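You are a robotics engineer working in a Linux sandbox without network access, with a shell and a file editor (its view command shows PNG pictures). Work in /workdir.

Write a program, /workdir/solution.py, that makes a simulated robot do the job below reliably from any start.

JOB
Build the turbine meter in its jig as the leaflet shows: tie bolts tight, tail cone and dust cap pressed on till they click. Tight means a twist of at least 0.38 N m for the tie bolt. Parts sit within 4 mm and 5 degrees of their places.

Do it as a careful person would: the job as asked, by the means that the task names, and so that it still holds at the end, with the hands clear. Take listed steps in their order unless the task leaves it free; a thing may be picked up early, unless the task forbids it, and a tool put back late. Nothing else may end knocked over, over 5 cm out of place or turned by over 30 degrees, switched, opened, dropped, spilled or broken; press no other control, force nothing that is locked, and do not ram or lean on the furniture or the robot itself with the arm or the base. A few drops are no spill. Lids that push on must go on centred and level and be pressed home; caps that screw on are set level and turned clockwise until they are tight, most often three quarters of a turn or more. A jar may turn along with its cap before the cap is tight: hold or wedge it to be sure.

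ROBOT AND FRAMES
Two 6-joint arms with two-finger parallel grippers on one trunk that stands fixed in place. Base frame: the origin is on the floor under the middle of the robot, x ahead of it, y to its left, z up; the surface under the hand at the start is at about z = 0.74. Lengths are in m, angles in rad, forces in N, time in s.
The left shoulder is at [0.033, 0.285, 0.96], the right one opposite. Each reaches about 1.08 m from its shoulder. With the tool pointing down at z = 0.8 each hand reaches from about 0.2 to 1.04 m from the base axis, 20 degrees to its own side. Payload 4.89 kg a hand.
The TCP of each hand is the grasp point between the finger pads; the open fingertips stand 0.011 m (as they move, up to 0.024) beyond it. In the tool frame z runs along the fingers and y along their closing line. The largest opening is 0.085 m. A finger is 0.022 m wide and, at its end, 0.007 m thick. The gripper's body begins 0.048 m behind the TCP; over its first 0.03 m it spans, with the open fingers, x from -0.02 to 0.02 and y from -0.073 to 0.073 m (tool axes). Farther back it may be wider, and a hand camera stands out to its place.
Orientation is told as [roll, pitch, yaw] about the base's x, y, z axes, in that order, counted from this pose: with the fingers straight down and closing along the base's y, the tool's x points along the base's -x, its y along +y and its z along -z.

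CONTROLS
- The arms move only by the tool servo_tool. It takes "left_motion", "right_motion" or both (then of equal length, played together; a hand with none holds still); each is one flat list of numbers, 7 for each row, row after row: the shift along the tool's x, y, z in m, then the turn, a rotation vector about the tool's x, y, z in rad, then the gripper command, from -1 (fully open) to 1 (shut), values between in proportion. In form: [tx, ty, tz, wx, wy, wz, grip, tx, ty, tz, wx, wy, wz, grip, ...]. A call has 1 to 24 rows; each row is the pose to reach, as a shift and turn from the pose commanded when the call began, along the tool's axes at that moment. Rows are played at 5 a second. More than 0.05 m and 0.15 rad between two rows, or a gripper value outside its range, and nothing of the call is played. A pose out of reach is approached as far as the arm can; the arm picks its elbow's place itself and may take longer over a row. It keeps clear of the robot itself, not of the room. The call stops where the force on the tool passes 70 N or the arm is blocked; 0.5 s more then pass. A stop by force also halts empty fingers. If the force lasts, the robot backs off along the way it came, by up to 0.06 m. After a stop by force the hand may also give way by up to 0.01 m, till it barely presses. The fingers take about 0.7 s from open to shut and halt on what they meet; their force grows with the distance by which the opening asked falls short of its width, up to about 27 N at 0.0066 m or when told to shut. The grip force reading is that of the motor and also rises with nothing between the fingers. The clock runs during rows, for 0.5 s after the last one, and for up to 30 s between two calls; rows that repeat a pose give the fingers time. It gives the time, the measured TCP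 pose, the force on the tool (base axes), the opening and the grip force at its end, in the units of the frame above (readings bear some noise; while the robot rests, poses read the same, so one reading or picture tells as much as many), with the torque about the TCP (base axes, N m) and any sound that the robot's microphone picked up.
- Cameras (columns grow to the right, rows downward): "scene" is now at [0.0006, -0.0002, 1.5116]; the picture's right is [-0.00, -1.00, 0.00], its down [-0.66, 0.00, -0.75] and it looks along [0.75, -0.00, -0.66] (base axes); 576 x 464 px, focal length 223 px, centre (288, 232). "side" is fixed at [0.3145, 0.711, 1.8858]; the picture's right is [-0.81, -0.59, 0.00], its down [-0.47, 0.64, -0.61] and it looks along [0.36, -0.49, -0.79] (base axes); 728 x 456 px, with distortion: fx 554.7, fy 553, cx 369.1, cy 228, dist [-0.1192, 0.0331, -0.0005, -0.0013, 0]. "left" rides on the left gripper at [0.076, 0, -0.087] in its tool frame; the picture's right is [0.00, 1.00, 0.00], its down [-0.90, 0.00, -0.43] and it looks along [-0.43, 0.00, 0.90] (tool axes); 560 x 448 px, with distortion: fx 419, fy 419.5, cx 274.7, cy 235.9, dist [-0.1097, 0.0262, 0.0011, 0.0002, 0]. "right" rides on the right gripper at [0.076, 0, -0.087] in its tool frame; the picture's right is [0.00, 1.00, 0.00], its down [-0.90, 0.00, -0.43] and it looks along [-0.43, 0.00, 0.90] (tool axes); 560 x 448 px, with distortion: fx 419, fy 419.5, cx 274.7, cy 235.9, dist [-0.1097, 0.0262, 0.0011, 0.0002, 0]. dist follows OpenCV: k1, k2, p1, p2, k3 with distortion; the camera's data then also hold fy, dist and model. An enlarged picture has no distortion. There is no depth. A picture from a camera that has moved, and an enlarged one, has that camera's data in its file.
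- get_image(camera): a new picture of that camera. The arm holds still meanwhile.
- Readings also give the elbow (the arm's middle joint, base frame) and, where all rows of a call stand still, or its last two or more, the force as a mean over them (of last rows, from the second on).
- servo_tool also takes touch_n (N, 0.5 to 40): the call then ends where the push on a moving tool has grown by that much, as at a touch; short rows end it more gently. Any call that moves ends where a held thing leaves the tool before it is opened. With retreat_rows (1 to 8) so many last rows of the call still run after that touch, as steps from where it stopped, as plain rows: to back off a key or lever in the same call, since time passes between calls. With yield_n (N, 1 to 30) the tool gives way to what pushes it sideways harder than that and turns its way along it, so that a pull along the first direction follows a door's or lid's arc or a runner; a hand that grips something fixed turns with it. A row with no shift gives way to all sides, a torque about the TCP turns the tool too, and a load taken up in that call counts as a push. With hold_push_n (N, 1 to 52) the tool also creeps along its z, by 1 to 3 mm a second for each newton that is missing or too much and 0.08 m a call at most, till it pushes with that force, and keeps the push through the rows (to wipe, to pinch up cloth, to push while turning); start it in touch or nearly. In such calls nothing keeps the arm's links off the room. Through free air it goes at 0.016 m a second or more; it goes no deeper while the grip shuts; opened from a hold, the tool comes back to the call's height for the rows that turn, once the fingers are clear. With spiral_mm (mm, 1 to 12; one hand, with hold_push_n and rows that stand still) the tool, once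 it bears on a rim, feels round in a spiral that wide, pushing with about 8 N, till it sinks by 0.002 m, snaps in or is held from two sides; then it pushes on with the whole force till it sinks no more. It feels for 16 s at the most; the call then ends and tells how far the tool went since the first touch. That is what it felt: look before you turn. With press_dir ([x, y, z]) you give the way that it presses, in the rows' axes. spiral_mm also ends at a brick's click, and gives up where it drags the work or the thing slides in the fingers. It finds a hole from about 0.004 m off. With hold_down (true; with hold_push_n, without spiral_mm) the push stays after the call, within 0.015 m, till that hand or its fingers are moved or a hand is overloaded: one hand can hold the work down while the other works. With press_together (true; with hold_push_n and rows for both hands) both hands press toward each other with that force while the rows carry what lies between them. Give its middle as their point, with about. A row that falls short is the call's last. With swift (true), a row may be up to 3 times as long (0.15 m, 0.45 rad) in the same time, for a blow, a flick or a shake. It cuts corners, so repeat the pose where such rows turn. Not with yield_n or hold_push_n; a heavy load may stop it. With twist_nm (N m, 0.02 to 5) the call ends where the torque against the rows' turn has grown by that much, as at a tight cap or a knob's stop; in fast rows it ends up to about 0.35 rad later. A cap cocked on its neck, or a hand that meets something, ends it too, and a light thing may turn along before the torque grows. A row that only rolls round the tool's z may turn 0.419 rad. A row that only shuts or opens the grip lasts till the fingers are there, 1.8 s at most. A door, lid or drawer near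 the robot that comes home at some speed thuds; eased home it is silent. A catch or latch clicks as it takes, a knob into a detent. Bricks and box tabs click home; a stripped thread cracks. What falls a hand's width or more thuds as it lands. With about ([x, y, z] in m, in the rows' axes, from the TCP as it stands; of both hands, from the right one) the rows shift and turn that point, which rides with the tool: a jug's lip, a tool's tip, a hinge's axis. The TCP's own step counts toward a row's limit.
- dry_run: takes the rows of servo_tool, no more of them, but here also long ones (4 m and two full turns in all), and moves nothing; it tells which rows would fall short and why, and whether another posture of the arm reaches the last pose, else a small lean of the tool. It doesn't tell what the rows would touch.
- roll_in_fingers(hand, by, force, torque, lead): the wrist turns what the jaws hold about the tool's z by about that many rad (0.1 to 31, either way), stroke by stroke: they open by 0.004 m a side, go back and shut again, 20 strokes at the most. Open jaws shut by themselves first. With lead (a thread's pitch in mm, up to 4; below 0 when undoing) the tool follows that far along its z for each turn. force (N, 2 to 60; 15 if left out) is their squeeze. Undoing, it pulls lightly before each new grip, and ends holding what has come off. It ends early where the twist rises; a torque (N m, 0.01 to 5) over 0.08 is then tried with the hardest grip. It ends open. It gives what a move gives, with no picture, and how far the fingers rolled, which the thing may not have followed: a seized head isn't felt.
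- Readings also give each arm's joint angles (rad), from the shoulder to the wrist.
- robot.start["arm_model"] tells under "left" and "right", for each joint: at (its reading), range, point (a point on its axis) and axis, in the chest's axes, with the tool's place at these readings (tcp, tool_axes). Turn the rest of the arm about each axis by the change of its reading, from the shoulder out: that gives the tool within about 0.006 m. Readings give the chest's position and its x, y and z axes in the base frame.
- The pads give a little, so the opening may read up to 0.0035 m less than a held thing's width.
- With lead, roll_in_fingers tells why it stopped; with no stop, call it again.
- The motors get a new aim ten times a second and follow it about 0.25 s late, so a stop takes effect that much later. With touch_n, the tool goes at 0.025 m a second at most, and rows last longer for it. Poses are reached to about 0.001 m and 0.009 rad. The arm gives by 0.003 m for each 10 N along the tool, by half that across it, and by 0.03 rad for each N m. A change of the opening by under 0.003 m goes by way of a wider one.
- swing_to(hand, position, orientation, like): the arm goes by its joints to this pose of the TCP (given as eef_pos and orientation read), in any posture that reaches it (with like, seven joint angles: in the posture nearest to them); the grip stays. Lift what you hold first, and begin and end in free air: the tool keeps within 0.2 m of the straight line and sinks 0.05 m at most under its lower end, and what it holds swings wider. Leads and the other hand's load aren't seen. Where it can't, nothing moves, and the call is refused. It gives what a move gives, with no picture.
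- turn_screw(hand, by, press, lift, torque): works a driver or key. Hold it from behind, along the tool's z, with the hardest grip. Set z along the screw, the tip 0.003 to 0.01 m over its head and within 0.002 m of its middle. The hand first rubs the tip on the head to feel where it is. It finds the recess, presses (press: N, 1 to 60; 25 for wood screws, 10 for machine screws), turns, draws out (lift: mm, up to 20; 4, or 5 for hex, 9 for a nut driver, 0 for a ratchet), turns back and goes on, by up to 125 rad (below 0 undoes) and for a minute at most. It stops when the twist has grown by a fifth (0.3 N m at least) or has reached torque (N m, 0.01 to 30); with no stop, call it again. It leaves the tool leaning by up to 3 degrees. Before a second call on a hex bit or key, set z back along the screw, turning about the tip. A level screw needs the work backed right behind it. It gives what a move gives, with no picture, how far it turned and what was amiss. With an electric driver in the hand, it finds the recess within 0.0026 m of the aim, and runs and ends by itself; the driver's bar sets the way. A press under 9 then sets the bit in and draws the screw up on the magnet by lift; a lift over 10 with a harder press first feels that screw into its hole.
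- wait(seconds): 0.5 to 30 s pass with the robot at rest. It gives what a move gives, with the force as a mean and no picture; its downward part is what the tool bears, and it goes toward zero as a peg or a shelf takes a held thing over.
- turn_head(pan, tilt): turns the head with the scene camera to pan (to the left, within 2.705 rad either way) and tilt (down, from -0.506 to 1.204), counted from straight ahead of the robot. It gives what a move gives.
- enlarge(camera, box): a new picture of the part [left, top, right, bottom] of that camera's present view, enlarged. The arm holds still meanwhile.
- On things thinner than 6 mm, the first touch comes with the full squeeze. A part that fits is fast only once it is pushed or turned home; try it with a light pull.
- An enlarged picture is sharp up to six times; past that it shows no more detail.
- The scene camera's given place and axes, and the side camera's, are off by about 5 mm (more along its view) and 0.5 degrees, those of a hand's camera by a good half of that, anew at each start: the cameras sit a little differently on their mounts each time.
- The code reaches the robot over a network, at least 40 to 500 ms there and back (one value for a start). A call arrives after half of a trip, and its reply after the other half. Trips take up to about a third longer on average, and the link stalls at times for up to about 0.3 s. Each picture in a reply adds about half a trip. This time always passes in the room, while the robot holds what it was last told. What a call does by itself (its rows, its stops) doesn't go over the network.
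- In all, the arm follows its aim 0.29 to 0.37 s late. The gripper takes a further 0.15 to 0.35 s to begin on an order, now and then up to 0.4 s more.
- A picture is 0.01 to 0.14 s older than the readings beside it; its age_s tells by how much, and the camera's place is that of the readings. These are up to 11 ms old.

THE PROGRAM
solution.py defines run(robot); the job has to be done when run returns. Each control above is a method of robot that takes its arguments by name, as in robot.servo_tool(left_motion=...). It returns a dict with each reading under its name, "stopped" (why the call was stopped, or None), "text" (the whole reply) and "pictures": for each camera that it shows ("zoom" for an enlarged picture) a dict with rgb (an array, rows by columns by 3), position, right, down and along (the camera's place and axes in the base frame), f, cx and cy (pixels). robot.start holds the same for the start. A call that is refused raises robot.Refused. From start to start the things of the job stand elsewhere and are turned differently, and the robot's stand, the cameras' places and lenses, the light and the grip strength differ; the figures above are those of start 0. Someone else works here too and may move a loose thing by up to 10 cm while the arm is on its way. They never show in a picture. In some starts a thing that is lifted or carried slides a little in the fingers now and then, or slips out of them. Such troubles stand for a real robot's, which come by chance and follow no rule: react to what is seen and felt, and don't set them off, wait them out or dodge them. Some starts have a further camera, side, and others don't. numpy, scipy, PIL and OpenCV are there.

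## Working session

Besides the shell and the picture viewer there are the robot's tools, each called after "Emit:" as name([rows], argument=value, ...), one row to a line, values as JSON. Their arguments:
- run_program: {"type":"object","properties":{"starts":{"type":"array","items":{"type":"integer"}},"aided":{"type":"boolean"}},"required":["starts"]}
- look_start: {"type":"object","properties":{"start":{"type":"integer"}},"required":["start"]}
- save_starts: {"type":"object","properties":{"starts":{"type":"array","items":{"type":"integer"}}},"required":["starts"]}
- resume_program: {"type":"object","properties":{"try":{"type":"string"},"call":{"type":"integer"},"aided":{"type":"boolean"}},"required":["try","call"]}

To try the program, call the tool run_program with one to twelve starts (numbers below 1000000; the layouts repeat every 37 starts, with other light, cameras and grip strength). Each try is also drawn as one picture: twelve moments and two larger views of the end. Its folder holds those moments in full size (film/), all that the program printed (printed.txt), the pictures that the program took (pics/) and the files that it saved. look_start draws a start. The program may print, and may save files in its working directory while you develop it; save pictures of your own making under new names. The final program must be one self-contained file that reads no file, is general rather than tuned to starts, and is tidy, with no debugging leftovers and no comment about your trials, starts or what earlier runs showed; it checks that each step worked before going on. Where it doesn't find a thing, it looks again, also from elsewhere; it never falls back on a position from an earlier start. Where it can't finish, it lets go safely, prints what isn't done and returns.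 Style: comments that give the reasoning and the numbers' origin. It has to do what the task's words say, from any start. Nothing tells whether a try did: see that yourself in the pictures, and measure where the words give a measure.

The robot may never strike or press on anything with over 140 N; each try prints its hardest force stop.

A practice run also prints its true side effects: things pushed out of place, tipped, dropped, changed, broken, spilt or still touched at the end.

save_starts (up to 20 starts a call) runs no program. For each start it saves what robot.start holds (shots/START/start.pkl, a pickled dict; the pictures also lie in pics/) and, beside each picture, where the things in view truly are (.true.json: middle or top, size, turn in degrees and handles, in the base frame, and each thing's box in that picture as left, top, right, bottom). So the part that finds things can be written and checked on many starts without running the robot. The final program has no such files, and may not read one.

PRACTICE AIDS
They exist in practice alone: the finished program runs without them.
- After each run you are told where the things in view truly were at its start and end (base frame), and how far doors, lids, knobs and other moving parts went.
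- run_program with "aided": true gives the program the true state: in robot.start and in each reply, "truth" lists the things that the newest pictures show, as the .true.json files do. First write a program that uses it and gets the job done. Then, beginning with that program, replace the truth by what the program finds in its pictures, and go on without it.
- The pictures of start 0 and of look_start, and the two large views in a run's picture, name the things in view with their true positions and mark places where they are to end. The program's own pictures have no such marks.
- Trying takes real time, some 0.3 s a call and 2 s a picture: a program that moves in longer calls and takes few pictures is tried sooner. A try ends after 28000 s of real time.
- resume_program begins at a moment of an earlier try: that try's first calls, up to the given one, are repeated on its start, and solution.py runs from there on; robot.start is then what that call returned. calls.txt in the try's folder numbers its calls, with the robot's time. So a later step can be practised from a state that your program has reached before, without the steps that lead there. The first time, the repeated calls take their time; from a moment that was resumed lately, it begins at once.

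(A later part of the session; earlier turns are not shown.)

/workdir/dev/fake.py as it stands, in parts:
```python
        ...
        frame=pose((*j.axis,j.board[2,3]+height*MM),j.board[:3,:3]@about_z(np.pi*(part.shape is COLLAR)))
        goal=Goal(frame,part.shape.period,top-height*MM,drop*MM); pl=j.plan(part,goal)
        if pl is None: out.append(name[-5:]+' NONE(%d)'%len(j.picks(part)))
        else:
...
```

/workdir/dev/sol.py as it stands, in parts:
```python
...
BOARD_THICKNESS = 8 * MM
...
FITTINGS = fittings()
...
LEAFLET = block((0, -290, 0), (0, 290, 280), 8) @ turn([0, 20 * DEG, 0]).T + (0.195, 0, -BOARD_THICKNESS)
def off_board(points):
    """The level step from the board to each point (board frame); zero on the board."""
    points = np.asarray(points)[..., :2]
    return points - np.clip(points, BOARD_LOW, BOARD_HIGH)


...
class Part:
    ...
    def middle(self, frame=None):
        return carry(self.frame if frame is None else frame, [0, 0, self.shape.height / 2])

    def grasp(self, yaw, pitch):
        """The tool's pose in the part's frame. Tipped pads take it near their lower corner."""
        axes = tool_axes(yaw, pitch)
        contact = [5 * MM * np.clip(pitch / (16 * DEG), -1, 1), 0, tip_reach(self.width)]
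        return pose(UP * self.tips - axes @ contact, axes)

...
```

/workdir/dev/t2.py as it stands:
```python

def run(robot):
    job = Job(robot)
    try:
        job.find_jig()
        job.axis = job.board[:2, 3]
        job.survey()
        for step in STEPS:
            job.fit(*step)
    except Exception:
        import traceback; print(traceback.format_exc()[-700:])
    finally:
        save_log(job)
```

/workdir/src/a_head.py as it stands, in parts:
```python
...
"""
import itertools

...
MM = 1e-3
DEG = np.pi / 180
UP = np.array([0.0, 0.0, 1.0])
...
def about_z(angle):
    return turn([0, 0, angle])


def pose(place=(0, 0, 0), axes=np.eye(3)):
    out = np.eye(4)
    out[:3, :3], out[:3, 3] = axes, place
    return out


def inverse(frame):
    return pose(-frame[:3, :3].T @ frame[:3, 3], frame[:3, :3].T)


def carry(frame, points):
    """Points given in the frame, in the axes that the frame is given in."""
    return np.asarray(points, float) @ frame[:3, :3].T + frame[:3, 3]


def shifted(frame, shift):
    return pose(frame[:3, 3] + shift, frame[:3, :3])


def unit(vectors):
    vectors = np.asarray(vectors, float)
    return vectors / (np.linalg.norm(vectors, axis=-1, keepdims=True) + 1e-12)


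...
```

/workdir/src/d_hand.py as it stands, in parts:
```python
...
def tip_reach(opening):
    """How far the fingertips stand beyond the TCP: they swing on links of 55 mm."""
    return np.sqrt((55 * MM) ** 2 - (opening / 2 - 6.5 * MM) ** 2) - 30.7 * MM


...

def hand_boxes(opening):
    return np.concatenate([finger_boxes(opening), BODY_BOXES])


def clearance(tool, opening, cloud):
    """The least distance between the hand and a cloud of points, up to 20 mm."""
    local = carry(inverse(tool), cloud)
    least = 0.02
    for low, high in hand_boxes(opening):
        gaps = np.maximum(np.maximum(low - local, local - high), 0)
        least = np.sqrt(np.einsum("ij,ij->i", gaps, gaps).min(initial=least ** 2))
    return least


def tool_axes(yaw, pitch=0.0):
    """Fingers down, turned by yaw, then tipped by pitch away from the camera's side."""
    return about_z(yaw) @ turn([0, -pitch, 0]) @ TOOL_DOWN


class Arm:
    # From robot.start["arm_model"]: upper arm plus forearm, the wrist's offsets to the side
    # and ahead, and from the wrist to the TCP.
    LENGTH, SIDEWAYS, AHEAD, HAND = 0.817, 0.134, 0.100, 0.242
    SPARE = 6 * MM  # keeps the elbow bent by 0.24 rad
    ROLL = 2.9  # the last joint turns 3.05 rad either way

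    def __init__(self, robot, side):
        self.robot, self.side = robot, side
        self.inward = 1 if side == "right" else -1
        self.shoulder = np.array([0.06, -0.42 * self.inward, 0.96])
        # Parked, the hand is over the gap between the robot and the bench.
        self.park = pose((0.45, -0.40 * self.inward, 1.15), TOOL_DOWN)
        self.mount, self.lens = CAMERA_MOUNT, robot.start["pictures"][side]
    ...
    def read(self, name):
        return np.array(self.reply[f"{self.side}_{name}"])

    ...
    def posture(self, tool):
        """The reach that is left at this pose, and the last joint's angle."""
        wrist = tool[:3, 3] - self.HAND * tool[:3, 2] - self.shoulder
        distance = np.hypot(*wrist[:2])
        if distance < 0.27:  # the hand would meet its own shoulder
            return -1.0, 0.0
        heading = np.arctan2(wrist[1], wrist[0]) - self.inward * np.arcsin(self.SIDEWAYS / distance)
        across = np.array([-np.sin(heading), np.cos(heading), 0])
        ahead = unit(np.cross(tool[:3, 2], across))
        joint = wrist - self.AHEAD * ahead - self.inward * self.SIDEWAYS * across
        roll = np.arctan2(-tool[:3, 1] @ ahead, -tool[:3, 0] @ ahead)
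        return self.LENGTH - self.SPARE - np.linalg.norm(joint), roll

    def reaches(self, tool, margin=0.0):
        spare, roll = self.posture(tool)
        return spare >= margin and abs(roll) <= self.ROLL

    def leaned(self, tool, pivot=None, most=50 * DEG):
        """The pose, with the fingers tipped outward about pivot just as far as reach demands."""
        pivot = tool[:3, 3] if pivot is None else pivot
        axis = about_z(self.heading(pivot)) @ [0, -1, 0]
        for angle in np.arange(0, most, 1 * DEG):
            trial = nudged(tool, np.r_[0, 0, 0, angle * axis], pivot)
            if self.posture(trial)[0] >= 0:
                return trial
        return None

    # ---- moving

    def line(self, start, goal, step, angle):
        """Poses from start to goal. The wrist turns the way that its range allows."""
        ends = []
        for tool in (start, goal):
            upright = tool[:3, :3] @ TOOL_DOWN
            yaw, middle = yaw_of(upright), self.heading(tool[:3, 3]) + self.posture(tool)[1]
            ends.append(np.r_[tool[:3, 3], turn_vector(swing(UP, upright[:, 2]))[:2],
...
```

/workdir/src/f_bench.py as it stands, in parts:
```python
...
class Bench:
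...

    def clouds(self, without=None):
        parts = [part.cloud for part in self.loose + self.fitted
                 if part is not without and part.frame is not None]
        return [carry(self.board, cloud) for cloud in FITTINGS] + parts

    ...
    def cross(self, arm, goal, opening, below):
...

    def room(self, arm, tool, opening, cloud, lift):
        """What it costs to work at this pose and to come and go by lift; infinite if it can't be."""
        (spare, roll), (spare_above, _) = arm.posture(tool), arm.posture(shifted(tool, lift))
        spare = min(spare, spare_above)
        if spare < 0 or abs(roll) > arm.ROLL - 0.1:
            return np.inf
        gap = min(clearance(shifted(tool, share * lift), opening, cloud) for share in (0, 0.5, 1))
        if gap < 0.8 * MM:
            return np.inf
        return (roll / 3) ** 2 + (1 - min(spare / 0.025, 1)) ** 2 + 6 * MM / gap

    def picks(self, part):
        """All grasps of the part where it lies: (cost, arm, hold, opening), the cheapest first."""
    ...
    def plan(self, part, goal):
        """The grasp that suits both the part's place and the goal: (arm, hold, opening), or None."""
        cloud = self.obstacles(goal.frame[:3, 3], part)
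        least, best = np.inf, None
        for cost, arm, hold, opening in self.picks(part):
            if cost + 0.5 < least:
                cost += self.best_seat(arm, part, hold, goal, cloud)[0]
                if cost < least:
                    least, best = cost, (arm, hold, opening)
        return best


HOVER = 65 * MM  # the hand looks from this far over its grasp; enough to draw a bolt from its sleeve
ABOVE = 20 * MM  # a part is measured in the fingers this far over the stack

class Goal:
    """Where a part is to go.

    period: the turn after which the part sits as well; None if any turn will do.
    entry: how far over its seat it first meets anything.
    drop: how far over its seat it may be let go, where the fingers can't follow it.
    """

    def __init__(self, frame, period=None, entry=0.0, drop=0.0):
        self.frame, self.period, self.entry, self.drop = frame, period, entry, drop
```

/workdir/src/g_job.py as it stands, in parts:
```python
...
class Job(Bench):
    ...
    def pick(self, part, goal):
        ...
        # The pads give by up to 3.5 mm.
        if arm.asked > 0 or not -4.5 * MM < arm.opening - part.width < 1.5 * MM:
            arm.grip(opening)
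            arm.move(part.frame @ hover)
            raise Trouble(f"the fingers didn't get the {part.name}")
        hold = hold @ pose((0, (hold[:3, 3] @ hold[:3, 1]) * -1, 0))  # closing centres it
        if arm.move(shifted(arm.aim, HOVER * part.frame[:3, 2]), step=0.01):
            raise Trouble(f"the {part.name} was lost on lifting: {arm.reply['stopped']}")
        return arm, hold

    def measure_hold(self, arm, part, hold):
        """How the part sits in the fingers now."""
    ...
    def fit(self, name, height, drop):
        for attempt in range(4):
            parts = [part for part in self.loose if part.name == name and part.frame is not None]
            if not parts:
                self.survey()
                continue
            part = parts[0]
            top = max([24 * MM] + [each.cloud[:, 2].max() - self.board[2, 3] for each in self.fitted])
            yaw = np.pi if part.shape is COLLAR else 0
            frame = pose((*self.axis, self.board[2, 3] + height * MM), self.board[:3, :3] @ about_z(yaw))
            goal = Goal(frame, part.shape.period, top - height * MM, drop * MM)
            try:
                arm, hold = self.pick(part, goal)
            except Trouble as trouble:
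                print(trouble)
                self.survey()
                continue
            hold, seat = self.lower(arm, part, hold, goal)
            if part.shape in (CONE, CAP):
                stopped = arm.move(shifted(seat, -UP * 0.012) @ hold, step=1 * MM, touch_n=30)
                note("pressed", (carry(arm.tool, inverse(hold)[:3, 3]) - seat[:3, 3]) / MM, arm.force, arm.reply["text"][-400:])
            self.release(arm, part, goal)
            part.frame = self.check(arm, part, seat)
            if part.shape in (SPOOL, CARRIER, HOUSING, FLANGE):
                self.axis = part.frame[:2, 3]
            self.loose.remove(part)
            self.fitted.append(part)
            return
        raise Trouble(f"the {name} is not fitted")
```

```bash
cd /workdir && python3 - <<'E'
p='src/d_hand.py'; s=open(p).read()
old=s[s.index('def clearance('):s.index('def tool_axes(yaw')]
new='''def clearance(tool, opening, cloud, least=0.012):
    """The least distance between the hand and a cloud of points, if under least."""
    x, y, z = tool[:3, :3].T @ (cloud - tool[:3, 3]).T
    for low, high in hand_boxes(opening):
        near = np.flatnonzero(z < high[2] + least)
        near = near[(y[near] > low[1] - least) & (y[near] < high[1] + least)]
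        local = np.c_[x[near], y[near], z[near]]
        gaps = np.maximum(np.maximum(low - local, local - high), 0)
        least = np.sqrt((gaps * gaps).sum(1).min(initial=least ** 2))
    return least


'''
s=s.replace(old,new)
s=s.replace('def hand_boxes(opening):','@functools.cache\ndef hand_boxes(opening):')
old=s[s.index('    def reaches(self'):s.index('    def leaned(self')]
new='''    def strain(self, tool, lift):
        """What it costs to work at this pose and to come and go by lift; infinite if out of reach."""
        (spare, roll), (spare_above, _) = self.posture(tool), self.posture(shifted(tool, lift))
        spare = min(spare, spare_above)
        if spare < 0 or abs(roll) > self.ROLL:
            return np.inf
        return (roll / 3) ** 2 + (1 - min(spare / 0.025, 1)) ** 2

'''
s=s.replace(old,new).replace("ROLL = 2.9 ","ROLL = 2.8 ")
s=s.replace('''        ahead = unit(np.cross(tool[:3, 2], across))
''','''        x, y, z = tool[:3, 2]
        ahead = unit([-z * across[1], z * across[0], x * across[1] - y * across[0]])  # z cross across
''')
open(p,'w').write(s)
p='src/a_head.py'; s=open(p).read()
s=s.replace("import itertools","import functools\nimport itertools")
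open(p,'w').write(s)

p='src/f_bench.py'; s=open(p).read()
old=s[s.index('    def room(self'):s.index('HOVER = 65')]
new='''    def grasps(self, part):
        """The grasps that reach the part where it lies: (cost, arm, hold), the cheapest first."""
        found = []
        tips = np.array([(x * MM, side * (part.width / 2 + y * MM), tip_reach(part.width))
                         for x in (-11, 0, 11) for y in (0, 14) for side in (-1, 1)])
        for yaw, pitch in itertools.product(np.arange(0, 360, 15) * DEG, np.arange(-32, 41, 8) * DEG):
            hold = part.grasp(yaw, pitch)
            # The fingertips keep 1.2 mm over the bench, and over the board where they pass it.
            corners = carry(inverse(self.board) @ part.frame @ hold, tips)
            floor = -BOARD_THICKNESS * (np.linalg.norm(off_board(corners), axis=1) > 1.5 * MM)
            higher = max((floor + 1.2 * MM - corners[:, 2]).max(), 0) / part.frame[2, 2]
            hold, depth = shifted(hold, UP * higher), part.grip - part.tips - higher
            if depth > 3 * MM:
                cost = (pitch / (20 * DEG)) ** 2 + (2 * higher / depth) ** 2
                found += [(cost + arm.strain(part.frame @ hold, HOVER * part.frame[:3, 2]), arm, hold)
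                          for arm in self.workers]
        return sorted((each for each in found if each[0] < np.inf), key=lambda each: each[0])

    def best_seat(self, arm, part, hold, goal):
        """The easiest of the goal's poses at which the hand has room, with its cost."""
        lift, opening = UP * (goal.entry + ABOVE), part.width + 8 * MM
        seats = [goal.frame @ pose(axes=about_z(angle))
                 for angle in np.arange(0, 2 * np.pi - 0.01, goal.period or 15 * DEG)]
        costs = [arm.strain(seat @ hold, lift) for seat in seats]
        for k in np.argsort(costs)[:np.isfinite(costs).sum()]:
            tool = shifted(seats[k], UP * goal.drop) @ hold
            if (passage(tool, lift, opening, goal.stack) > 0.3 * MM
                    and passage(tool, lift, opening, goal.others) > 4 * MM):
                return costs[k], seats[k]
        return np.inf, None

    def plan(self, part, goal):
        """The grasp that suits both the part's place and the goal: (arm, hold, opening), or None."""
        cloud, lift = self.obstacles(part.middle(), part), HOVER * part.frame[:3, 2]
        least, best = np.inf, None
        for cost, arm, hold in self.grasps(part):
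            if cost + 0.3 > least:
                break
            if clearance(hold, part.width + 4 * MM, part.shape.cloud) < 1.5 * MM:
                continue
            # Open by 7 mm a side, or by 3 mm where room is short; 12 mm of room is plenty.
            crowding, opening = min(
                (extra + 12 * MM / max(passage(part.frame @ hold, lift, opening, cloud), 1e-6) - 1, opening)
                for extra, opening in ((0, part.width + 14 * MM), (1.5, part.width + 6 * MM)))
            if crowding < 12 and cost + crowding < least:
                cost += crowding + self.best_seat(arm, part, hold, goal)[0]
                if cost < least:
                    least, best = cost, (arm, hold, opening)
        return best

    def goal(self, part, frame, period=None, drop=0.0):
        """Describes a place for the part, on the stack or on the board."""
        stack = [carry(self.board, FITTINGS[0])] + [each.cloud for each in self.fitted]
        stack, others = np.vstack(stack), self.obstacles(frame[:3, 3], part, *self.fitted, jig=False)
        under = np.hypot(*(stack - frame[:3, 3])[:, :2].T) < part.shape.radius + 5 * MM
        entry = stack[under, 2].max(initial=frame[2, 3]) - frame[2, 3]
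        return Goal(frame, period, entry, drop, stack[stack[:, 2] > frame[2, 3] - 0.02], others)


def passage(tool, lift, opening, cloud):
    """The hand's least clearance at this pose and on its way there."""
    return min(clearance(shifted(tool, share * lift), opening, cloud) for share in (0, 0.5, 1))


'''
s=s.replace(old,new)
old=s[s.index('class Goal:'):]
new='''# Where a part is to go. period: the turn after which it sits as well; None if any will do.
# entry: how far over its seat it first meets anything. drop: how far over its seat it may be
# let go, where the fingers can't follow it. stack, others: clouds of what stands near.
Goal = collections.namedtuple("Goal", "frame period entry drop stack others")
'''
s=s.replace(old,new)
old=s[s.index('    def clouds(self'):s.index('    # ---- moving')]
new='''    def clouds(self, *without, jig=True):
        parts = [part.cloud for part in self.loose + self.fitted
                 if part not in without and part.frame is not None]
        return [carry(self.board, cloud) for cloud in FITTINGS[not jig:]] + parts

    def obstacles(self, point, *without, jig=True):
        """The points of all things that a hand working at point could meet."""
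        cloud = np.vstack(self.clouds(*without, jig=jig) + [carry(self.board, LEAFLET)])
        # Seen from above, the hand's body ends 0.1 m from the TCP; leaning adds to that with height.
        return cloud[np.hypot(*(cloud - point)[:, :2].T) < 0.14 + 0.7 * (cloud[:, 2] - point[2])]

'''
s=s.replace(old,new)
open(p,'w').write(s)
p='src/a_head.py'; s=open(p).read()
s=s.replace("import functools","import collections\nimport functools")
open(p,'w').write(s)
p='src/g_job.py'; s=open(p).read()
s=s.replace('''        cloud = self.obstacles(goal.frame[:3, 3], part)
        seat = self.best_seat(arm, part, hold, goal, cloud)[1]
''','''        seat = self.best_seat(arm, part, hold, goal)[1]
''')
s=s.replace('''            top = max([24 * MM] + [each.cloud[:, 2].max() - self.board[2, 3] for each in self.fitted])
''','').replace("Goal(frame, part.shape.period, top - height * MM, drop * MM)","self.goal(part, frame, part.shape.period, drop * MM)")
s=s.replace("        return arm, hold\n\n    def measure_hold","        return arm, hold\n\n    def measure_hold")
open(p,'w').write(s)
p='dev/fake.py'; s=open(p).read()
s=s.replace("Goal(frame,part.shape.period,top-height*MM,drop*MM)","j.goal(part,frame,part.shape.period,drop*MM)").replace("j.picks(","j.grasps(")
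open(p,'w').write(s)
E
dev/build.sh dev/log.py dev/t2.py; cd dev; export OMP_NUM_THREADS=1 OPENBLAS_NUM_THREADS=1; (timeout 500 python3 fake.py 0 1 2 3 4 5 > /tmp/a 2>&1 & timeout 500 python3 fake.py 6 7 8 9 10 11 > /tmp/b 2>&1; wait); cat /tmp/a /tmp/b
```

```text
0 1s sket r p-0 r2 | pool l p-0 r-1 | ener l p8 r-5 | sket l p-0 r1 | rier l p-0 r6 | ring l p16 r4 | otor r p8 r-7 | ring r p-0 r4 | cone r p-0 r-1 | sket r p-0 r-3 | sing r p-0 r-5 | llar r p-0 r-74 | sket l p-0 r-5 | ange l p8 r0
1 2s sket r p-0 r1 | pool l p-0 r-4 | ener r p8 r-69 | sket l p-0 r-3 | rier l p-0 r6 | ring r p-0 r-3 | otor l p-0 r5 | ring r p24 r-1 | cone r p-0 r-20 | sket l p-0 r7 | sing l p8 r2 | llar r p8 r18 | sket l p-0 r6 | ange l p8 r-13
2 3s sket r p-0 r7 | pool l p16 r0 | ener r p-0 r1 | sket r p-0 r-6 | rier l p8 r28 | ring r p-0 r-4 | otor r p16 r-48 | ring r p8 r-49 | cone l p8 r-3 | sket r p-0 r2 | sing r p-0 r1 | llar r p-0 r6 | sket r p8 r4 | ange l p16 r3
3 1s sket r p-0 r-6 | pool r p-0 r-5 | ener r p-0 r0 | sket r p-0 r-1 | rier r p-0 r-1 | ring r p-0 r2 | otor r p-0 r5 | ring r p-0 r5 | cone r p-0 r-4 | sket r p-0 r3 | sing r p-0 r3 | llar r p-0 r-60 | sket r p-0 r-7 | ange r p-0 r-2
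4 3s sket r p-0 r1 | pool l p-0 r-0 | ener r p24 r16 | sket l p-0 r-3 | rier l p8 r-5 | ring l p16 r4 | otor r p16 r-5 | ring r p-0 r4 | cone l p-0 r-1 | sket l p-0 r7 | sing r p8 r-6 | llar l p-0 r39 | sket l p-0 r6 | ange l p-0 r13
5 2s sket r p-0 r1 | pool l p-0 r-2 | ener l p24 r-6 | sket l p-0 r-3 | rier l p-0 r35 | ring l p-0 r-0 | otor r p-0 r7 | ring l p-0 r0 | cone l p24 r-2 | sket l p-0 r7 | sing r p8 r6 | llar r p-0 r-59 | sket l p-0 r6 | ange l p-0 r-5
6 1s sket r p-0 r2 | pool l p-0 r6 | ener l p-0 r-1 | sket l p-0 r1 | rier l p-0 r37 | ring l p-0 r-1 | otor r p-0 r-7 | ring r p-0 r1 | cone r p-0 r-0 | sket r p-0 r-3 | sing l p-0 r4 | llar r p-0 r69 | sket l p-0 r-5 | ange l p-0 r3
7 3s sket r p-0 r2 | pool l p-0 r3 | ener r p-0 r4 | sket l p-0 r1 | rier l p-0 r-1 | ring r p-0 r1 | otor r p-0 r-4 | ring r p-16 r20 narrow | cone r p-0 r2 | sket r p-0 r-3 | sing r p-0 r-7 | llar r p-0 r-5 | sket l p-0 r-5 | ange l p-0 r0
8 2s sket r p-0 r1 | pool l p-0 r4 | ener r p8 r1 | sket l p-0 r-4 | rier l p-0 r24 | ring l p8 r-11 | otor r p-0 r-53 | ring l p16 r0 | cone r p16 r14 | sket l p-0 r6 | sing l p-0 r-7 | llar r p-8 r105 narrow | sket l p-0 r6 | ange l p8 r-7
9 2s sket r p-0 r1 | pool l p-0 r4 | ener r p-0 r-0 | sket l p-0 r-3 | rier l p-0 r-0 | ring r p-0 r-6 | otor l p24 r-16 | ring r p16 r-4 | cone l p24 r7 | sket l p-0 r6 | sing r p8 r-7 | llar r p-8 r-32 | sket l p-0 r6 | ange l p8 r-1
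10 2s sket r p-0 r5 | pool l p-0 r3 | ener l p-0 r6 | sket l p-0 r4 | rier r p8 r-1 | ring r p-0 r3 | otor r p-0 r-2 | ring r p-0 r29 | cone r p-0 r-7 | sket r p-0 r0 | sing r p-0 r34 | llar r p-0 r3 | sket l p8 r-1 | ange l p16 r0
11 2s sket r p-0 r-6 | pool l p8 r2 | ener r p-0 r-4 | sket r p-0 r-4 | rier l p8 r-2 | ring r p8 r-9 | otor r p8 r3 | ring l p8 r13 | cone r p-0 r-2 | sket r p-0 r3 | sing r p-0 r7 | llar r p-0 r24 | sket r p-0 r6 | ange l p8 r-11
```

Emit:
run_program(starts=[0,3,8])

```text
start 0: the program ran to its end; ended at 710 s after 321 calls; force stops 0; side effects: none; picture: runs/009_start0/film.png
truly, at the start (base frame, m): green gasket middle [0.705, 0.155, 0.759], turned -90.0 degrees; green gasket middle [0.705, 0.073, 0.759], turned -90.0 degrees; green gasket middle [0.787, 0.155, 0.759], turned -90.0 degrees; green gasket middle [0.787, 0.073, 0.759], turned -90.0 degrees; inlet spool middle [0.7, 0.297, 0.768], turned 18.0 degrees; flow straightener middle [0.909, 0.137, 0.763], turned 146.0 degrees; shaft carrier middle [0.743, 0.388, 0.772], turned -89.0 degrees; ball bearing middle [0.649, 0.23, 0.748], turned -86.0 degrees; ball bearing middle [0.798, -0.136, 0.752], turned 86.0 degrees; rotor middle [0.946, -0.182, 0.755], turned -176.0 degrees; clear housing middle [0.725, -0.229, 0.778], turned -117.0 degrees; pick-up collar middle [0.687, -0.4, 0.755], turned -162.0 degrees; outlet flange middle [0.947, 0.293, 0.766], turned 29.0 degrees; tail cone middle [0.753, -0.45, 0.749], turned -80.0 degrees; tie bolt middle [0.835, -0.28, 0.817], turned -90.0 degrees; tie bolt middle [0.835, -0.325, 0.817], turned -90.0 degrees
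truly, at the end (base frame, m): green gasket middle [0.785, -0.044, 0.816], turned -106.0 degrees; green gasket middle [0.785, -0.045, 0.764], turned -105.0 degrees; green gasket middle [0.785, -0.043, 0.87], turned -105.0 degrees; green gasket middle [0.785, -0.044, 0.798], turned -106.0 degrees; inlet spool middle [0.785, -0.045, 0.786], turned -13.0 degrees; flow straightener middle [0.785, -0.044, 0.791], turned 137.0 degrees; shaft carrier middle [0.785, -0.044, 0.832], turned -135.0 degrees; ball bearing middle [0.785, -0.044, 0.852], turned -116.0 degrees; ball bearing middle [0.785, -0.044, 0.83], turned 87.0 degrees; rotor middle [0.785, -0.044, 0.841], turned -161.0 degrees; clear housing middle [0.785, -0.044, 0.848], turned -102.0 degrees; pick-up collar middle [0.775, -0.043, 0.835], turned -90.0 degrees; outlet flange middle [0.78, -0.034, 0.89], turned 30.0 degrees; tail cone middle [0.785, -0.044, 0.865], turned -51.0 degrees; tie bolt middle [0.835, -0.28, 0.817], turned -90.0 degrees; tie bolt middle [0.835, -0.325, 0.817], turned -90.0 degrees
the flow straightener is not where it was seen
the fingers didn't get the flow straightener
the pick-up collar is not where it was seen
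the pick-up collar is not where it was seen

start 3: the program ran to its end; ended at 115 s after 43 calls; force stops 0; side effects: none; picture: runs/009_start3/film.png
truly, at the start (base frame, m): green gasket middle [0.679, -0.318, 0.759], turned -135.0 degrees; green gasket middle [0.621, -0.376, 0.759], turned -135.0 degrees; green gasket middle [0.737, -0.376, 0.759], turned -135.0 degrees; green gasket middle [0.679, -0.434, 0.759], turned -135.0 degrees; inlet spool middle [0.726, -0.221, 0.768], turned 46.0 degrees; flow straightener middle [0.782, -0.479, 0.763], turned 136.0 degrees; shaft carrier middle [0.818, -0.275, 0.78], turned -19.0 degrees; ball bearing middle [0.424, -0.511, 0.752], turned 68.0 degrees; ball bearing middle [0.362, -0.545, 0.744], turned -64.0 degrees; rotor middle [0.548, -0.457, 0.755], turned 81.0 degrees; clear housing middle [0.285, -0.83, 0.77], turned 70.0 degrees; pick-up collar middle [0.274, -0.667, 0.755], turned 118.0 degrees; outlet flange middle [0.881, -0.353, 0.766], turned 130.0 degrees; tail cone middle [0.578, -0.693, 0.757], turned 1.0 degrees; tie bolt middle [0.463, -0.718, 0.817], turned -135.0 degrees; tie bolt middle [0.432, -0.749, 0.817], turned -135.0 degrees
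truly, at the end (base frame, m): green gasket middle [0.679, -0.318, 0.759], turned -135.0 degrees; green gasket middle [0.594, -0.516, 0.764], turned -150.0 degrees; green gasket middle [0.737, -0.376, 0.759], turned -135.0 degrees; green gasket middle [0.679, -0.434, 0.759], turned -135.0 degrees; inlet spool middle [0.727, -0.226, 0.768], turned 45.0 degrees; flow straightener middle [0.782, -0.479, 0.763], turned 136.0 degrees; shaft carrier middle [0.818, -0.275, 0.78], turned -19.0 degrees; ball bearing middle [0.424, -0.511, 0.752], turned 68.0 degrees; ball bearing middle [0.362, -0.545, 0.744], turned -64.0 degrees; rotor middle [0.548, -0.457, 0.755], turned 81.0 degrees; clear housing middle [0.285, -0.83, 0.77], turned 70.0 degrees; pick-up collar middle [0.274, -0.667, 0.755], turned 118.0 degrees; outlet flange middle [0.881, -0.353, 0.766], turned 130.0 degrees; tail cone middle [0.578, -0.693, 0.757], turned 1.0 degrees; tie bolt middle [0.463, -0.718, 0.817], turned -135.0 degrees; tie bolt middle [0.432, -0.749, 0.817], turned -135.0 degrees
l)
                 ~~~~~~~~~~^^^^^^^^^^^^^^^^^^^^^^^
  File "solution.py", line 1181, in lower
    self.travel(arm, shifted(seat, UP * (goal.entry + ABOVE)) @ hold, below=max(hold[2, 3], 0.025))
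    ~~~~~~~~~~~^^^^^^^^^^^^^^^^^^^^^^^^^^^^^^^^^^^^^^^^^^^^^^^^^^^^^^^^^^^^^^^^^^^^^^^^^^^^^^^^^^^^
  File "solution.py", line 934, in travel
    self.cross(arm, goal, opening, below)
    ~~~~~~~~~~^^^^^^^^^^^^^^^^^^^^^^^^^^^
  File "solution.py", line 947, in cross
    raise Trouble(f"the {arm.side} arm was stopped on its way: {stopped}")
<run_path>.Trouble: the right arm was stopped on its way: stopped in row 7 (right hand): the held thing left the tool; the commanded pose is now the measured one

start 8: the program ran to its end; ended at 509 s after 235 calls; force stops 0; side effects: tm collar is still touched; picture: runs/009_start8/film.png
truly, at the start (base frame, m): green gasket middle [0.755, 0.205, 0.759], turned -90.0 degrees; green gasket middle [0.755, 0.123, 0.759], turned -90.0 degrees; green gasket middle [0.837, 0.205, 0.759], turned -90.0 degrees; green gasket middle [0.837, 0.123, 0.759], turned -90.0 degrees; inlet spool middle [0.813, 0.376, 0.766], turned 9.0 degrees; flow straightener middle [0.909, -0.078, 0.763], turned -105.0 degrees; shaft carrier middle [0.7, 0.349, 0.778], turned -164.0 degrees; ball bearing middle [0.979, 0.211, 0.752], turned 179.0 degrees; ball bearing middle [1.013, 0.28, 0.744], turned 72.0 degrees; rotor middle [0.714, -0.363, 0.752], turned -53.0 degrees; clear housing middle [0.688, -0.224, 0.775], turned -112.0 degrees; pick-up collar middle [0.955, -0.187, 0.755], turned 70.0 degrees; outlet flange middle [0.983, 0.377, 0.765], turned -106.0 degrees; tail cone middle [0.936, -0.03, 0.757], turned -166.0 degrees; tie bolt middle [0.885, -0.23, 0.817], turned -90.0 degrees; tie bolt middle [0.885, -0.275, 0.817], turned -90.0 degrees
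truly, at the end (base frame, m): green gasket middle [0.835, 0.006, 0.816], turned -105.0 degrees; green gasket middle [0.835, 0.005, 0.764], turned -105.0 degrees; green gasket middle [0.837, 0.205, 0.759], turned -90.0 degrees; green gasket middle [0.835, 0.006, 0.798], turned -91.0 degrees; inlet spool middle [0.835, 0.005, 0.786], turned -21.0 degrees; flow straightener middle [0.836, 0.005, 0.791], turned -108.0 degrees; shaft carrier middle [0.835, 0.005, 0.832], turned 179.0 degrees; ball bearing middle [0.835, 0.005, 0.83], turned 179.0 degrees; ball bearing middle [0.835, 0.006, 0.852], turned 58.0 degrees; rotor middle [0.835, 0.006, 0.841], turned 49.0 degrees; clear housing middle [0.835, 0.005, 0.848], turned -98.0 degrees; pick-up collar middle [0.954, -0.187, 0.819], turned 70.0 degrees; outlet flange middle [0.983, 0.377, 0.765], turned -106.0 degrees; tail cone middle [0.835, 0.005, 0.865], turned 180.0 degrees; tie bolt middle [0.885, -0.23, 0.817], turned -90.0 degrees; tie bolt middle [0.885, -0.275, 0.817], turned -90.0 degrees
Traceback (most recent call last):
  File "solution.py", line 1301, in run
    job.fit(*step)
    ~~~~~~~^^^^^^^
  File "solution.py", line 1238, in fit
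    hold, seat = self.lower(arm, part, hold, goal)
                 ~~~~~~~~~~^^^^^^^^^^^^^^^^^^^^^^^
  File "solution.py", line 1181, in lower
    self.travel(arm, shifted(seat, UP * (goal.entry + ABOVE)) @ hold, below=max(hold[2, 3], 0.025))
                     ~~~~~~~^^^^^^^^^^^^^^^^^^^^^^^^^^^^^^^^^
  File "solution.py", line 63, in shifted
    return pose(frame[:3, 3] + shift, frame[:3, :3])
                ~~~~~^^^^^^^
TypeError: 'NoneType' object is not subscriptable
```

```bash
cd /workdir; grep -v -e survey runs/009_start0/notes.txt | sed 's/stopped in row \([0-9]*\) ([a-z]* hand): the force on the tool changed by as much as was asked; the commanded pose now lies on the row.s line/TOUCH\1/' | cut -c1-190
```

```text
   61 plan gasket right 64.00 [0.11 0.04] (705.1 73.2 777.2 l0.0 y30)
   94 locate gasket 0.98 (705.1 73.2 756.8 l0.0 y-0) -0.80 0.11 #17
   98 down [0.24 -0.28 0.41] None
  100 grip 50.20 [-0.40 0.20 0.30]
  106 hold gasket 0.86 [0.19 -0.04 -0.83] [0.51 -0.00 -0.04] #18
  109 aim [0.05 0.29 12.63]
  112 lowered [0.55 -0.21 1.43] [-0.60 0.10 0.40] TOUCH12, as far along as the tool got None
  116 check gasket 0.99 [0.50 -0.04 -0.03] 0.08 0.99 [0.48 -0.05 14.00] 0.00 #19
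  116 plan inlet spool left 64.00 [0.27 -0.02] (700.4 297.0 779.2 l0.0 y-0)
  126 locate inlet spool 0.91 (699.9 297.0 748.1 l0.0 y-0) -0.12 0.03 #20
  131 down [-0.31 0.82 0.81] None
  133 grip 48.60 [0.10 -0.10 0.30]
  140 hold inlet spool 0.89 [-0.05 0.13 -0.42] [0.04 -0.04 0.00] #21
  143 aim [-0.67 -0.58 9.52]
  144 aim [0.83 -0.78 9.32]
  145 aim [-0.53 0.75 8.92]
  148 lowered [0.06 0.47 0.22] [-0.60 0.10 0.00] TOUCH9, as far along as the tool got None
  152 check inlet spool 0.96 [-0.17 0.29 0.18] 0.10 0.95 [-0.05 0.28 18.00] -0.00 #22
  152 plan flow straightener left 45.60 [0.18 -0.92] (781.1 168.9 791.7 l8.0 y-60)
  157 locate flow straightener 0.28 (782.5 162.3 747.5 l0.0 y-0) -2.16 1.49 #23
  172 plan flow straightener left 45.60 [0.06 -0.09] (909.2 136.9 791.7 l8.0 y-15)
  199 locate flow straightener 0.91 (909.4 137.1 747.5 l0.0 y-0) -0.84 0.29 #32
  203 down [-0.53 0.48 -0.12] None
  205 grip 0.00 [-0.30 0.70 0.20]
  223 plan flow straightener left 45.60 [0.06 -0.01] (844.6 76.6 791.6 l0.0 y-15)
  248 locate flow straightener 0.88 (845.4 76.7 747.5 l0.0 y-0) -0.61 0.32 #41
  253 down [-0.17 -0.90 -0.50] None
  254 grip 30.90 [0.10 1.10 0.10]
  260 hold flow straightener 0.83 [0.09 0.09 -0.49] [0.06 -0.22 0.01] #42
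  263 aim [-0.08 -0.10 33.19]
  268 lowered [0.27 -0.13 10.69] [-0.10 0.70 1.80] TOUCH20, as far along as the tool got None
  272 check flow straightener 0.84 [-0.28 0.34 -0.25] 0.14 0.83 [-0.37 0.65 28.00] 0.00 #43
  272 plan gasket left 64.00 [0.11 0.01] (787.1 73.1 777.2 l0.0 y-15)
  276 locate gasket 1.00 (786.8 73.0 756.8 l0.0 y-0) -0.46 0.20 #44
  280 down [0.17 0.37 0.51] None
  282 grip 48.40 [0.40 -0.60 -0.60]
  287 hold gasket 0.79 [-1.18 -0.12 -0.06] [-1.01 -0.77 -0.42] #45
  290 aim [-0.06 0.18 12.95]
  294 lowered [0.79 -0.22 -0.45] [-0.50 0.50 2.60] None None
  298 check gasket 0.98 [-0.07 0.60 0.27] 0.27 0.98 [0.01 0.81 48.00] -0.00 #46
  298 plan shaft carrier left 64.00 [0.24 0.11] (743.1 388.1 763.7 l0.0 y15)
  303 locate shaft carrier 0.84 (743.3 388.2 740.1 l0.0 y-0) -0.14 0.15 #47
  308 down [0.38 0.01 0.01] None
  310 grip 48.50 [0.10 0.10 0.40]
  317 hold shaft carrier 0.81 [-0.48 0.14 -0.11] [0.03 -0.12 0.00] #48
  320 aim [0.10 -0.16 9.31]
  323 lowered [-0.28 0.46 0.31] [-0.80 0.20 4.80] None None
  327 check shaft carrier 0.86 [0.08 0.40 0.09] 0.05 0.86 [0.07 0.68 52.00] 0.00 #49
  327 plan bearing right 30.00 [0.13 0.06] (798.8 -135.5 773.9 l0.0 y15)
  338 locate bearing 0.98 (797.8 -135.9 748.1 l0.0 y-0) 0.13 0.31 #50
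  342 down [0.46 0.55 0.13] None
  343 grip 15.50 [-0.50 -1.00 0.60]
  348 hold bearing 0.95 [-0.88 0.03 0.09] [-0.32 -0.93 -0.09] #51
  352 aim [0.08 0.32 40.91]
  360 lowered [0.76 0.01 -0.19] [-0.50 0.00 3.80] None None
  365 check bearing 0.93 [1.02 -0.07 0.31] 0.59 0.92 [1.15 0.61 77.50] -0.00 #52
  365 plan rotor right 44.00 [0.03 -0.12] (945.9 -181.9 774.3 l8.0 y-0)
  369 locate rotor 0.97 (945.8 -181.9 748.1 l0.0 y-0) 0.41 1.11 #53
  373 down [-0.56 0.44 0.35] None
  376 grip 30.00 [0.80 0.40 0.90]
  381 hold rotor 0.94 [-0.26 0.03 0.48] [0.09 1.21 -0.40] #54
  384 aim [-0.29 0.13 33.80]
  391 lowered [-0.16 0.24 -0.20] [-0.60 -0.60 4.10] None None
  396 check rotor 0.89 [0.01 0.09 0.05] 1.17 0.89 [-0.17 0.79 85.50] -0.00 #55
  396 plan bearing left 30.00 [0.44 0.08] (632.2 230.9 763.7 l58.0 y-0)
  406 locate bearing 0.99 (649.9 230.5 745.1 l40.0 y-0) 0.41 40.00 #56
  410 down [0.39 0.01 0.69] None
  411 grip 16.10 [-0.50 -0.50 -0.10]
  418 hold bearing 0.96 [-0.79 0.07 1.53] [0.05 -0.11 -0.31] #57
  421 aim [0.70 -0.37 19.76]
  422 aim [-0.10 0.43 19.16]
  426 lowered [0.30 0.28 0.17] [-0.40 0.00 5.70] None None
  431 check bearing 0.96 [-1.07 0.86 1.26] 0.78 0.97 [0.03 0.94 99.50] 0.00 #58
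  431 plan tail cone right 30.00 [0.23 -0.02] (753.1 -451.3 766.9 l0.0 y-15)
  441 locate tail cone 0.89 (752.8 -449.9 740.1 l0.0 y-0) 0.27 1.05 #59
  446 down [-0.32 -0.25 -0.17] None
  447 grip 16.20 [0.20 0.50 0.70]
  454 hold tail cone 0.94 [-0.30 -0.02 0.14] [-0.06 -0.05 -0.01] #60
  457 aim [0.02 0.10 10.76]
  460 lowered [0.22 -0.00 0.96] [-1.00 0.70 0.50] TOUCH11, as far along as the tool got None
  463 pressed [0.80 0.45 -2.54] [-0.20 -1.10 17.30] 17.3] | right_moment: [-0.04, -0.01, 0.01] | right_grip_width: 0.0162 | right_grasp_force: 26.5 | right_joint angles: [0.311, 0.885, 0.0, 
  468 check tail cone 1.00 [0.34 0.24 1.03] 0.38 0.99 [1.00 1.14 107.50] -0.00 #61
  468 plan gasket right 64.00 [0.05 -0.05] (705.3 155.2 777.2 l0.0 y30)
  472 locate gasket 0.99 (705.1 155.1 756.8 l0.0 y-0) -0.81 0.14 #62
  476 down [0.73 0.86 -0.09] None
  478 grip 50.00 [-0.40 0.10 0.10]
  484 hold gasket 0.89 [0.00 0.10 -1.04] [-1.04 -0.02 -0.12] #63
  487 aim [-0.08 0.20 63.14]
  498 lowered [0.25 0.56 0.63] [-0.30 -0.30 4.90] None None
  503 check gasket 0.96 [0.10 0.63 0.19] 0.28 0.96 [0.19 1.32 66.00] -0.00 #64
  503 plan clear housing right 64.00 [0.23 -0.09] (724.9 -228.7 797.2 l0.0 y-0)
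  507 locate clear housing 0.83 (725.1 -229.0 748.1 l0.0 y-0) -0.19 0.10 #65
  512 down [-0.34 0.09 0.41] None
  514 grip 50.10 [0.60 0.00 -0.20]
  519 hold clear housing 0.83 [-0.03 -0.02 -0.21] [0.02 -0.19 0.00] #66
  522 aim [-0.19 0.01 58.51]
  532 lowered [0.42 0.26 0.21] [-1.00 -0.70 3.80] None None
  538 check clear housing 0.83 [0.27 0.45 -0.23] 0.10 0.83 [0.20 1.06 70.00] 0.00 #67
  538 plan pick-up collar right 73.00 [0.29 -1.29] (689.3 -411.6 764.1 l4.5 y-87)
  544 locate pick-up collar 0.43 (690.5 -412.5 744.2 l8.0 y93) 0.30 7.96 #68
  544 plan pick-up collar right 73.00 [0.28 -0.47] (691.1 -415.5 766.0 l8.0 y-42)
  548 locate pick-up collar 0.35 (691.2 -410.3 745.2 l10.0 y2) -0.70 9.99 #69
  559 plan pick-up collar right 73.00 [0.29 -1.29] (690.0 -411.4 764.1 l4.5 y-87)
  580 locate pick-up collar 0.46 (690.2 -412.6 744.0 l7.5 y105) -0.60 7.54 #78
  580 plan pick-up collar right 73.00 [0.30 -0.26] (689.8 -415.5 766.2 l7.5 y-30)
  584 locate pick-up collar 0.39 (692.5 -410.3 744.3 l8.2 y2) 1.61 8.21 #79
  596 plan pick-up collar right 73.00 [0.29 -0.27] (689.8 -409.7 769.9 l0.0 y-27)
  615 locate pick-up collar 0.76 (690.0 -410.0 748.1 l0.0 y108) 0.45 1.42 #88
  620 down [0.44 0.50 0.05] None
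  622 grip 58.50 [0.00 0.20 -0.70]
  629 hold pick-up collar 0.75 [-0.80 -0.04 0.55] [-0.34 -2.18 0.38] #89
  632 aim [0.03 0.48 53.52]
  642 lowered [0.70 0.81 -0.18] [-0.50 0.70 3.30] None None
  646 check pick-up collar 0.68 [0.86 0.94 -0.67] 1.04 0.71 [0.86 1.70 79.50] 0.30 #90
  646 plan gasket left 64.00 [0.15 -0.09] (787.3 155.1 777.2 l0.0 y-15)
  657 locate gasket 0.99 (787.1 154.9 756.8 l0.0 y-0) -0.80 0.20 #91
  661 down [-0.06 -0.51 0.11] None
  663 grip 48.50 [-0.80 0.40 0.00]
  668 hold gasket 0.92 [-0.10 0.04 -0.73] [-1.54 -0.05 0.10] #92
  672 aim [0.05 -0.47 13.53]
  675 lowered [0.12 -0.04 0.03] [0.90 0.90 5.20] None None
  679 check gasket 0.97 [-0.02 0.30 0.22] 0.11 0.97 [0.28 1.30 120.00] -0.00 #93
  679 plan outlet flange left 54.00 [0.05 0.00] (951.8 283.3 787.8 l8.0 y-0)
  684 locate outlet flange 0.79 (951.9 284.1 748.1 l0.0 y-1) -0.11 0.09 #94
  690 down [-0.23 0.19 -0.04] None
  693 grip 39.90 [0.10 -0.20 -0.30]
  699 hold outlet flange 0.73 [0.08 0.03 -0.14] [0.08 0.25 -0.04] #95
  703 aim [0.03 0.04 9.33]
  705 lowered [0.51 0.44 -0.07] [0.40 -0.40 3.60] None None
  710 check outlet flange 0.79 [0.05 0.62 0.01] 0.13 0.79 [0.28 1.71 124.00] 0.45 #96
```

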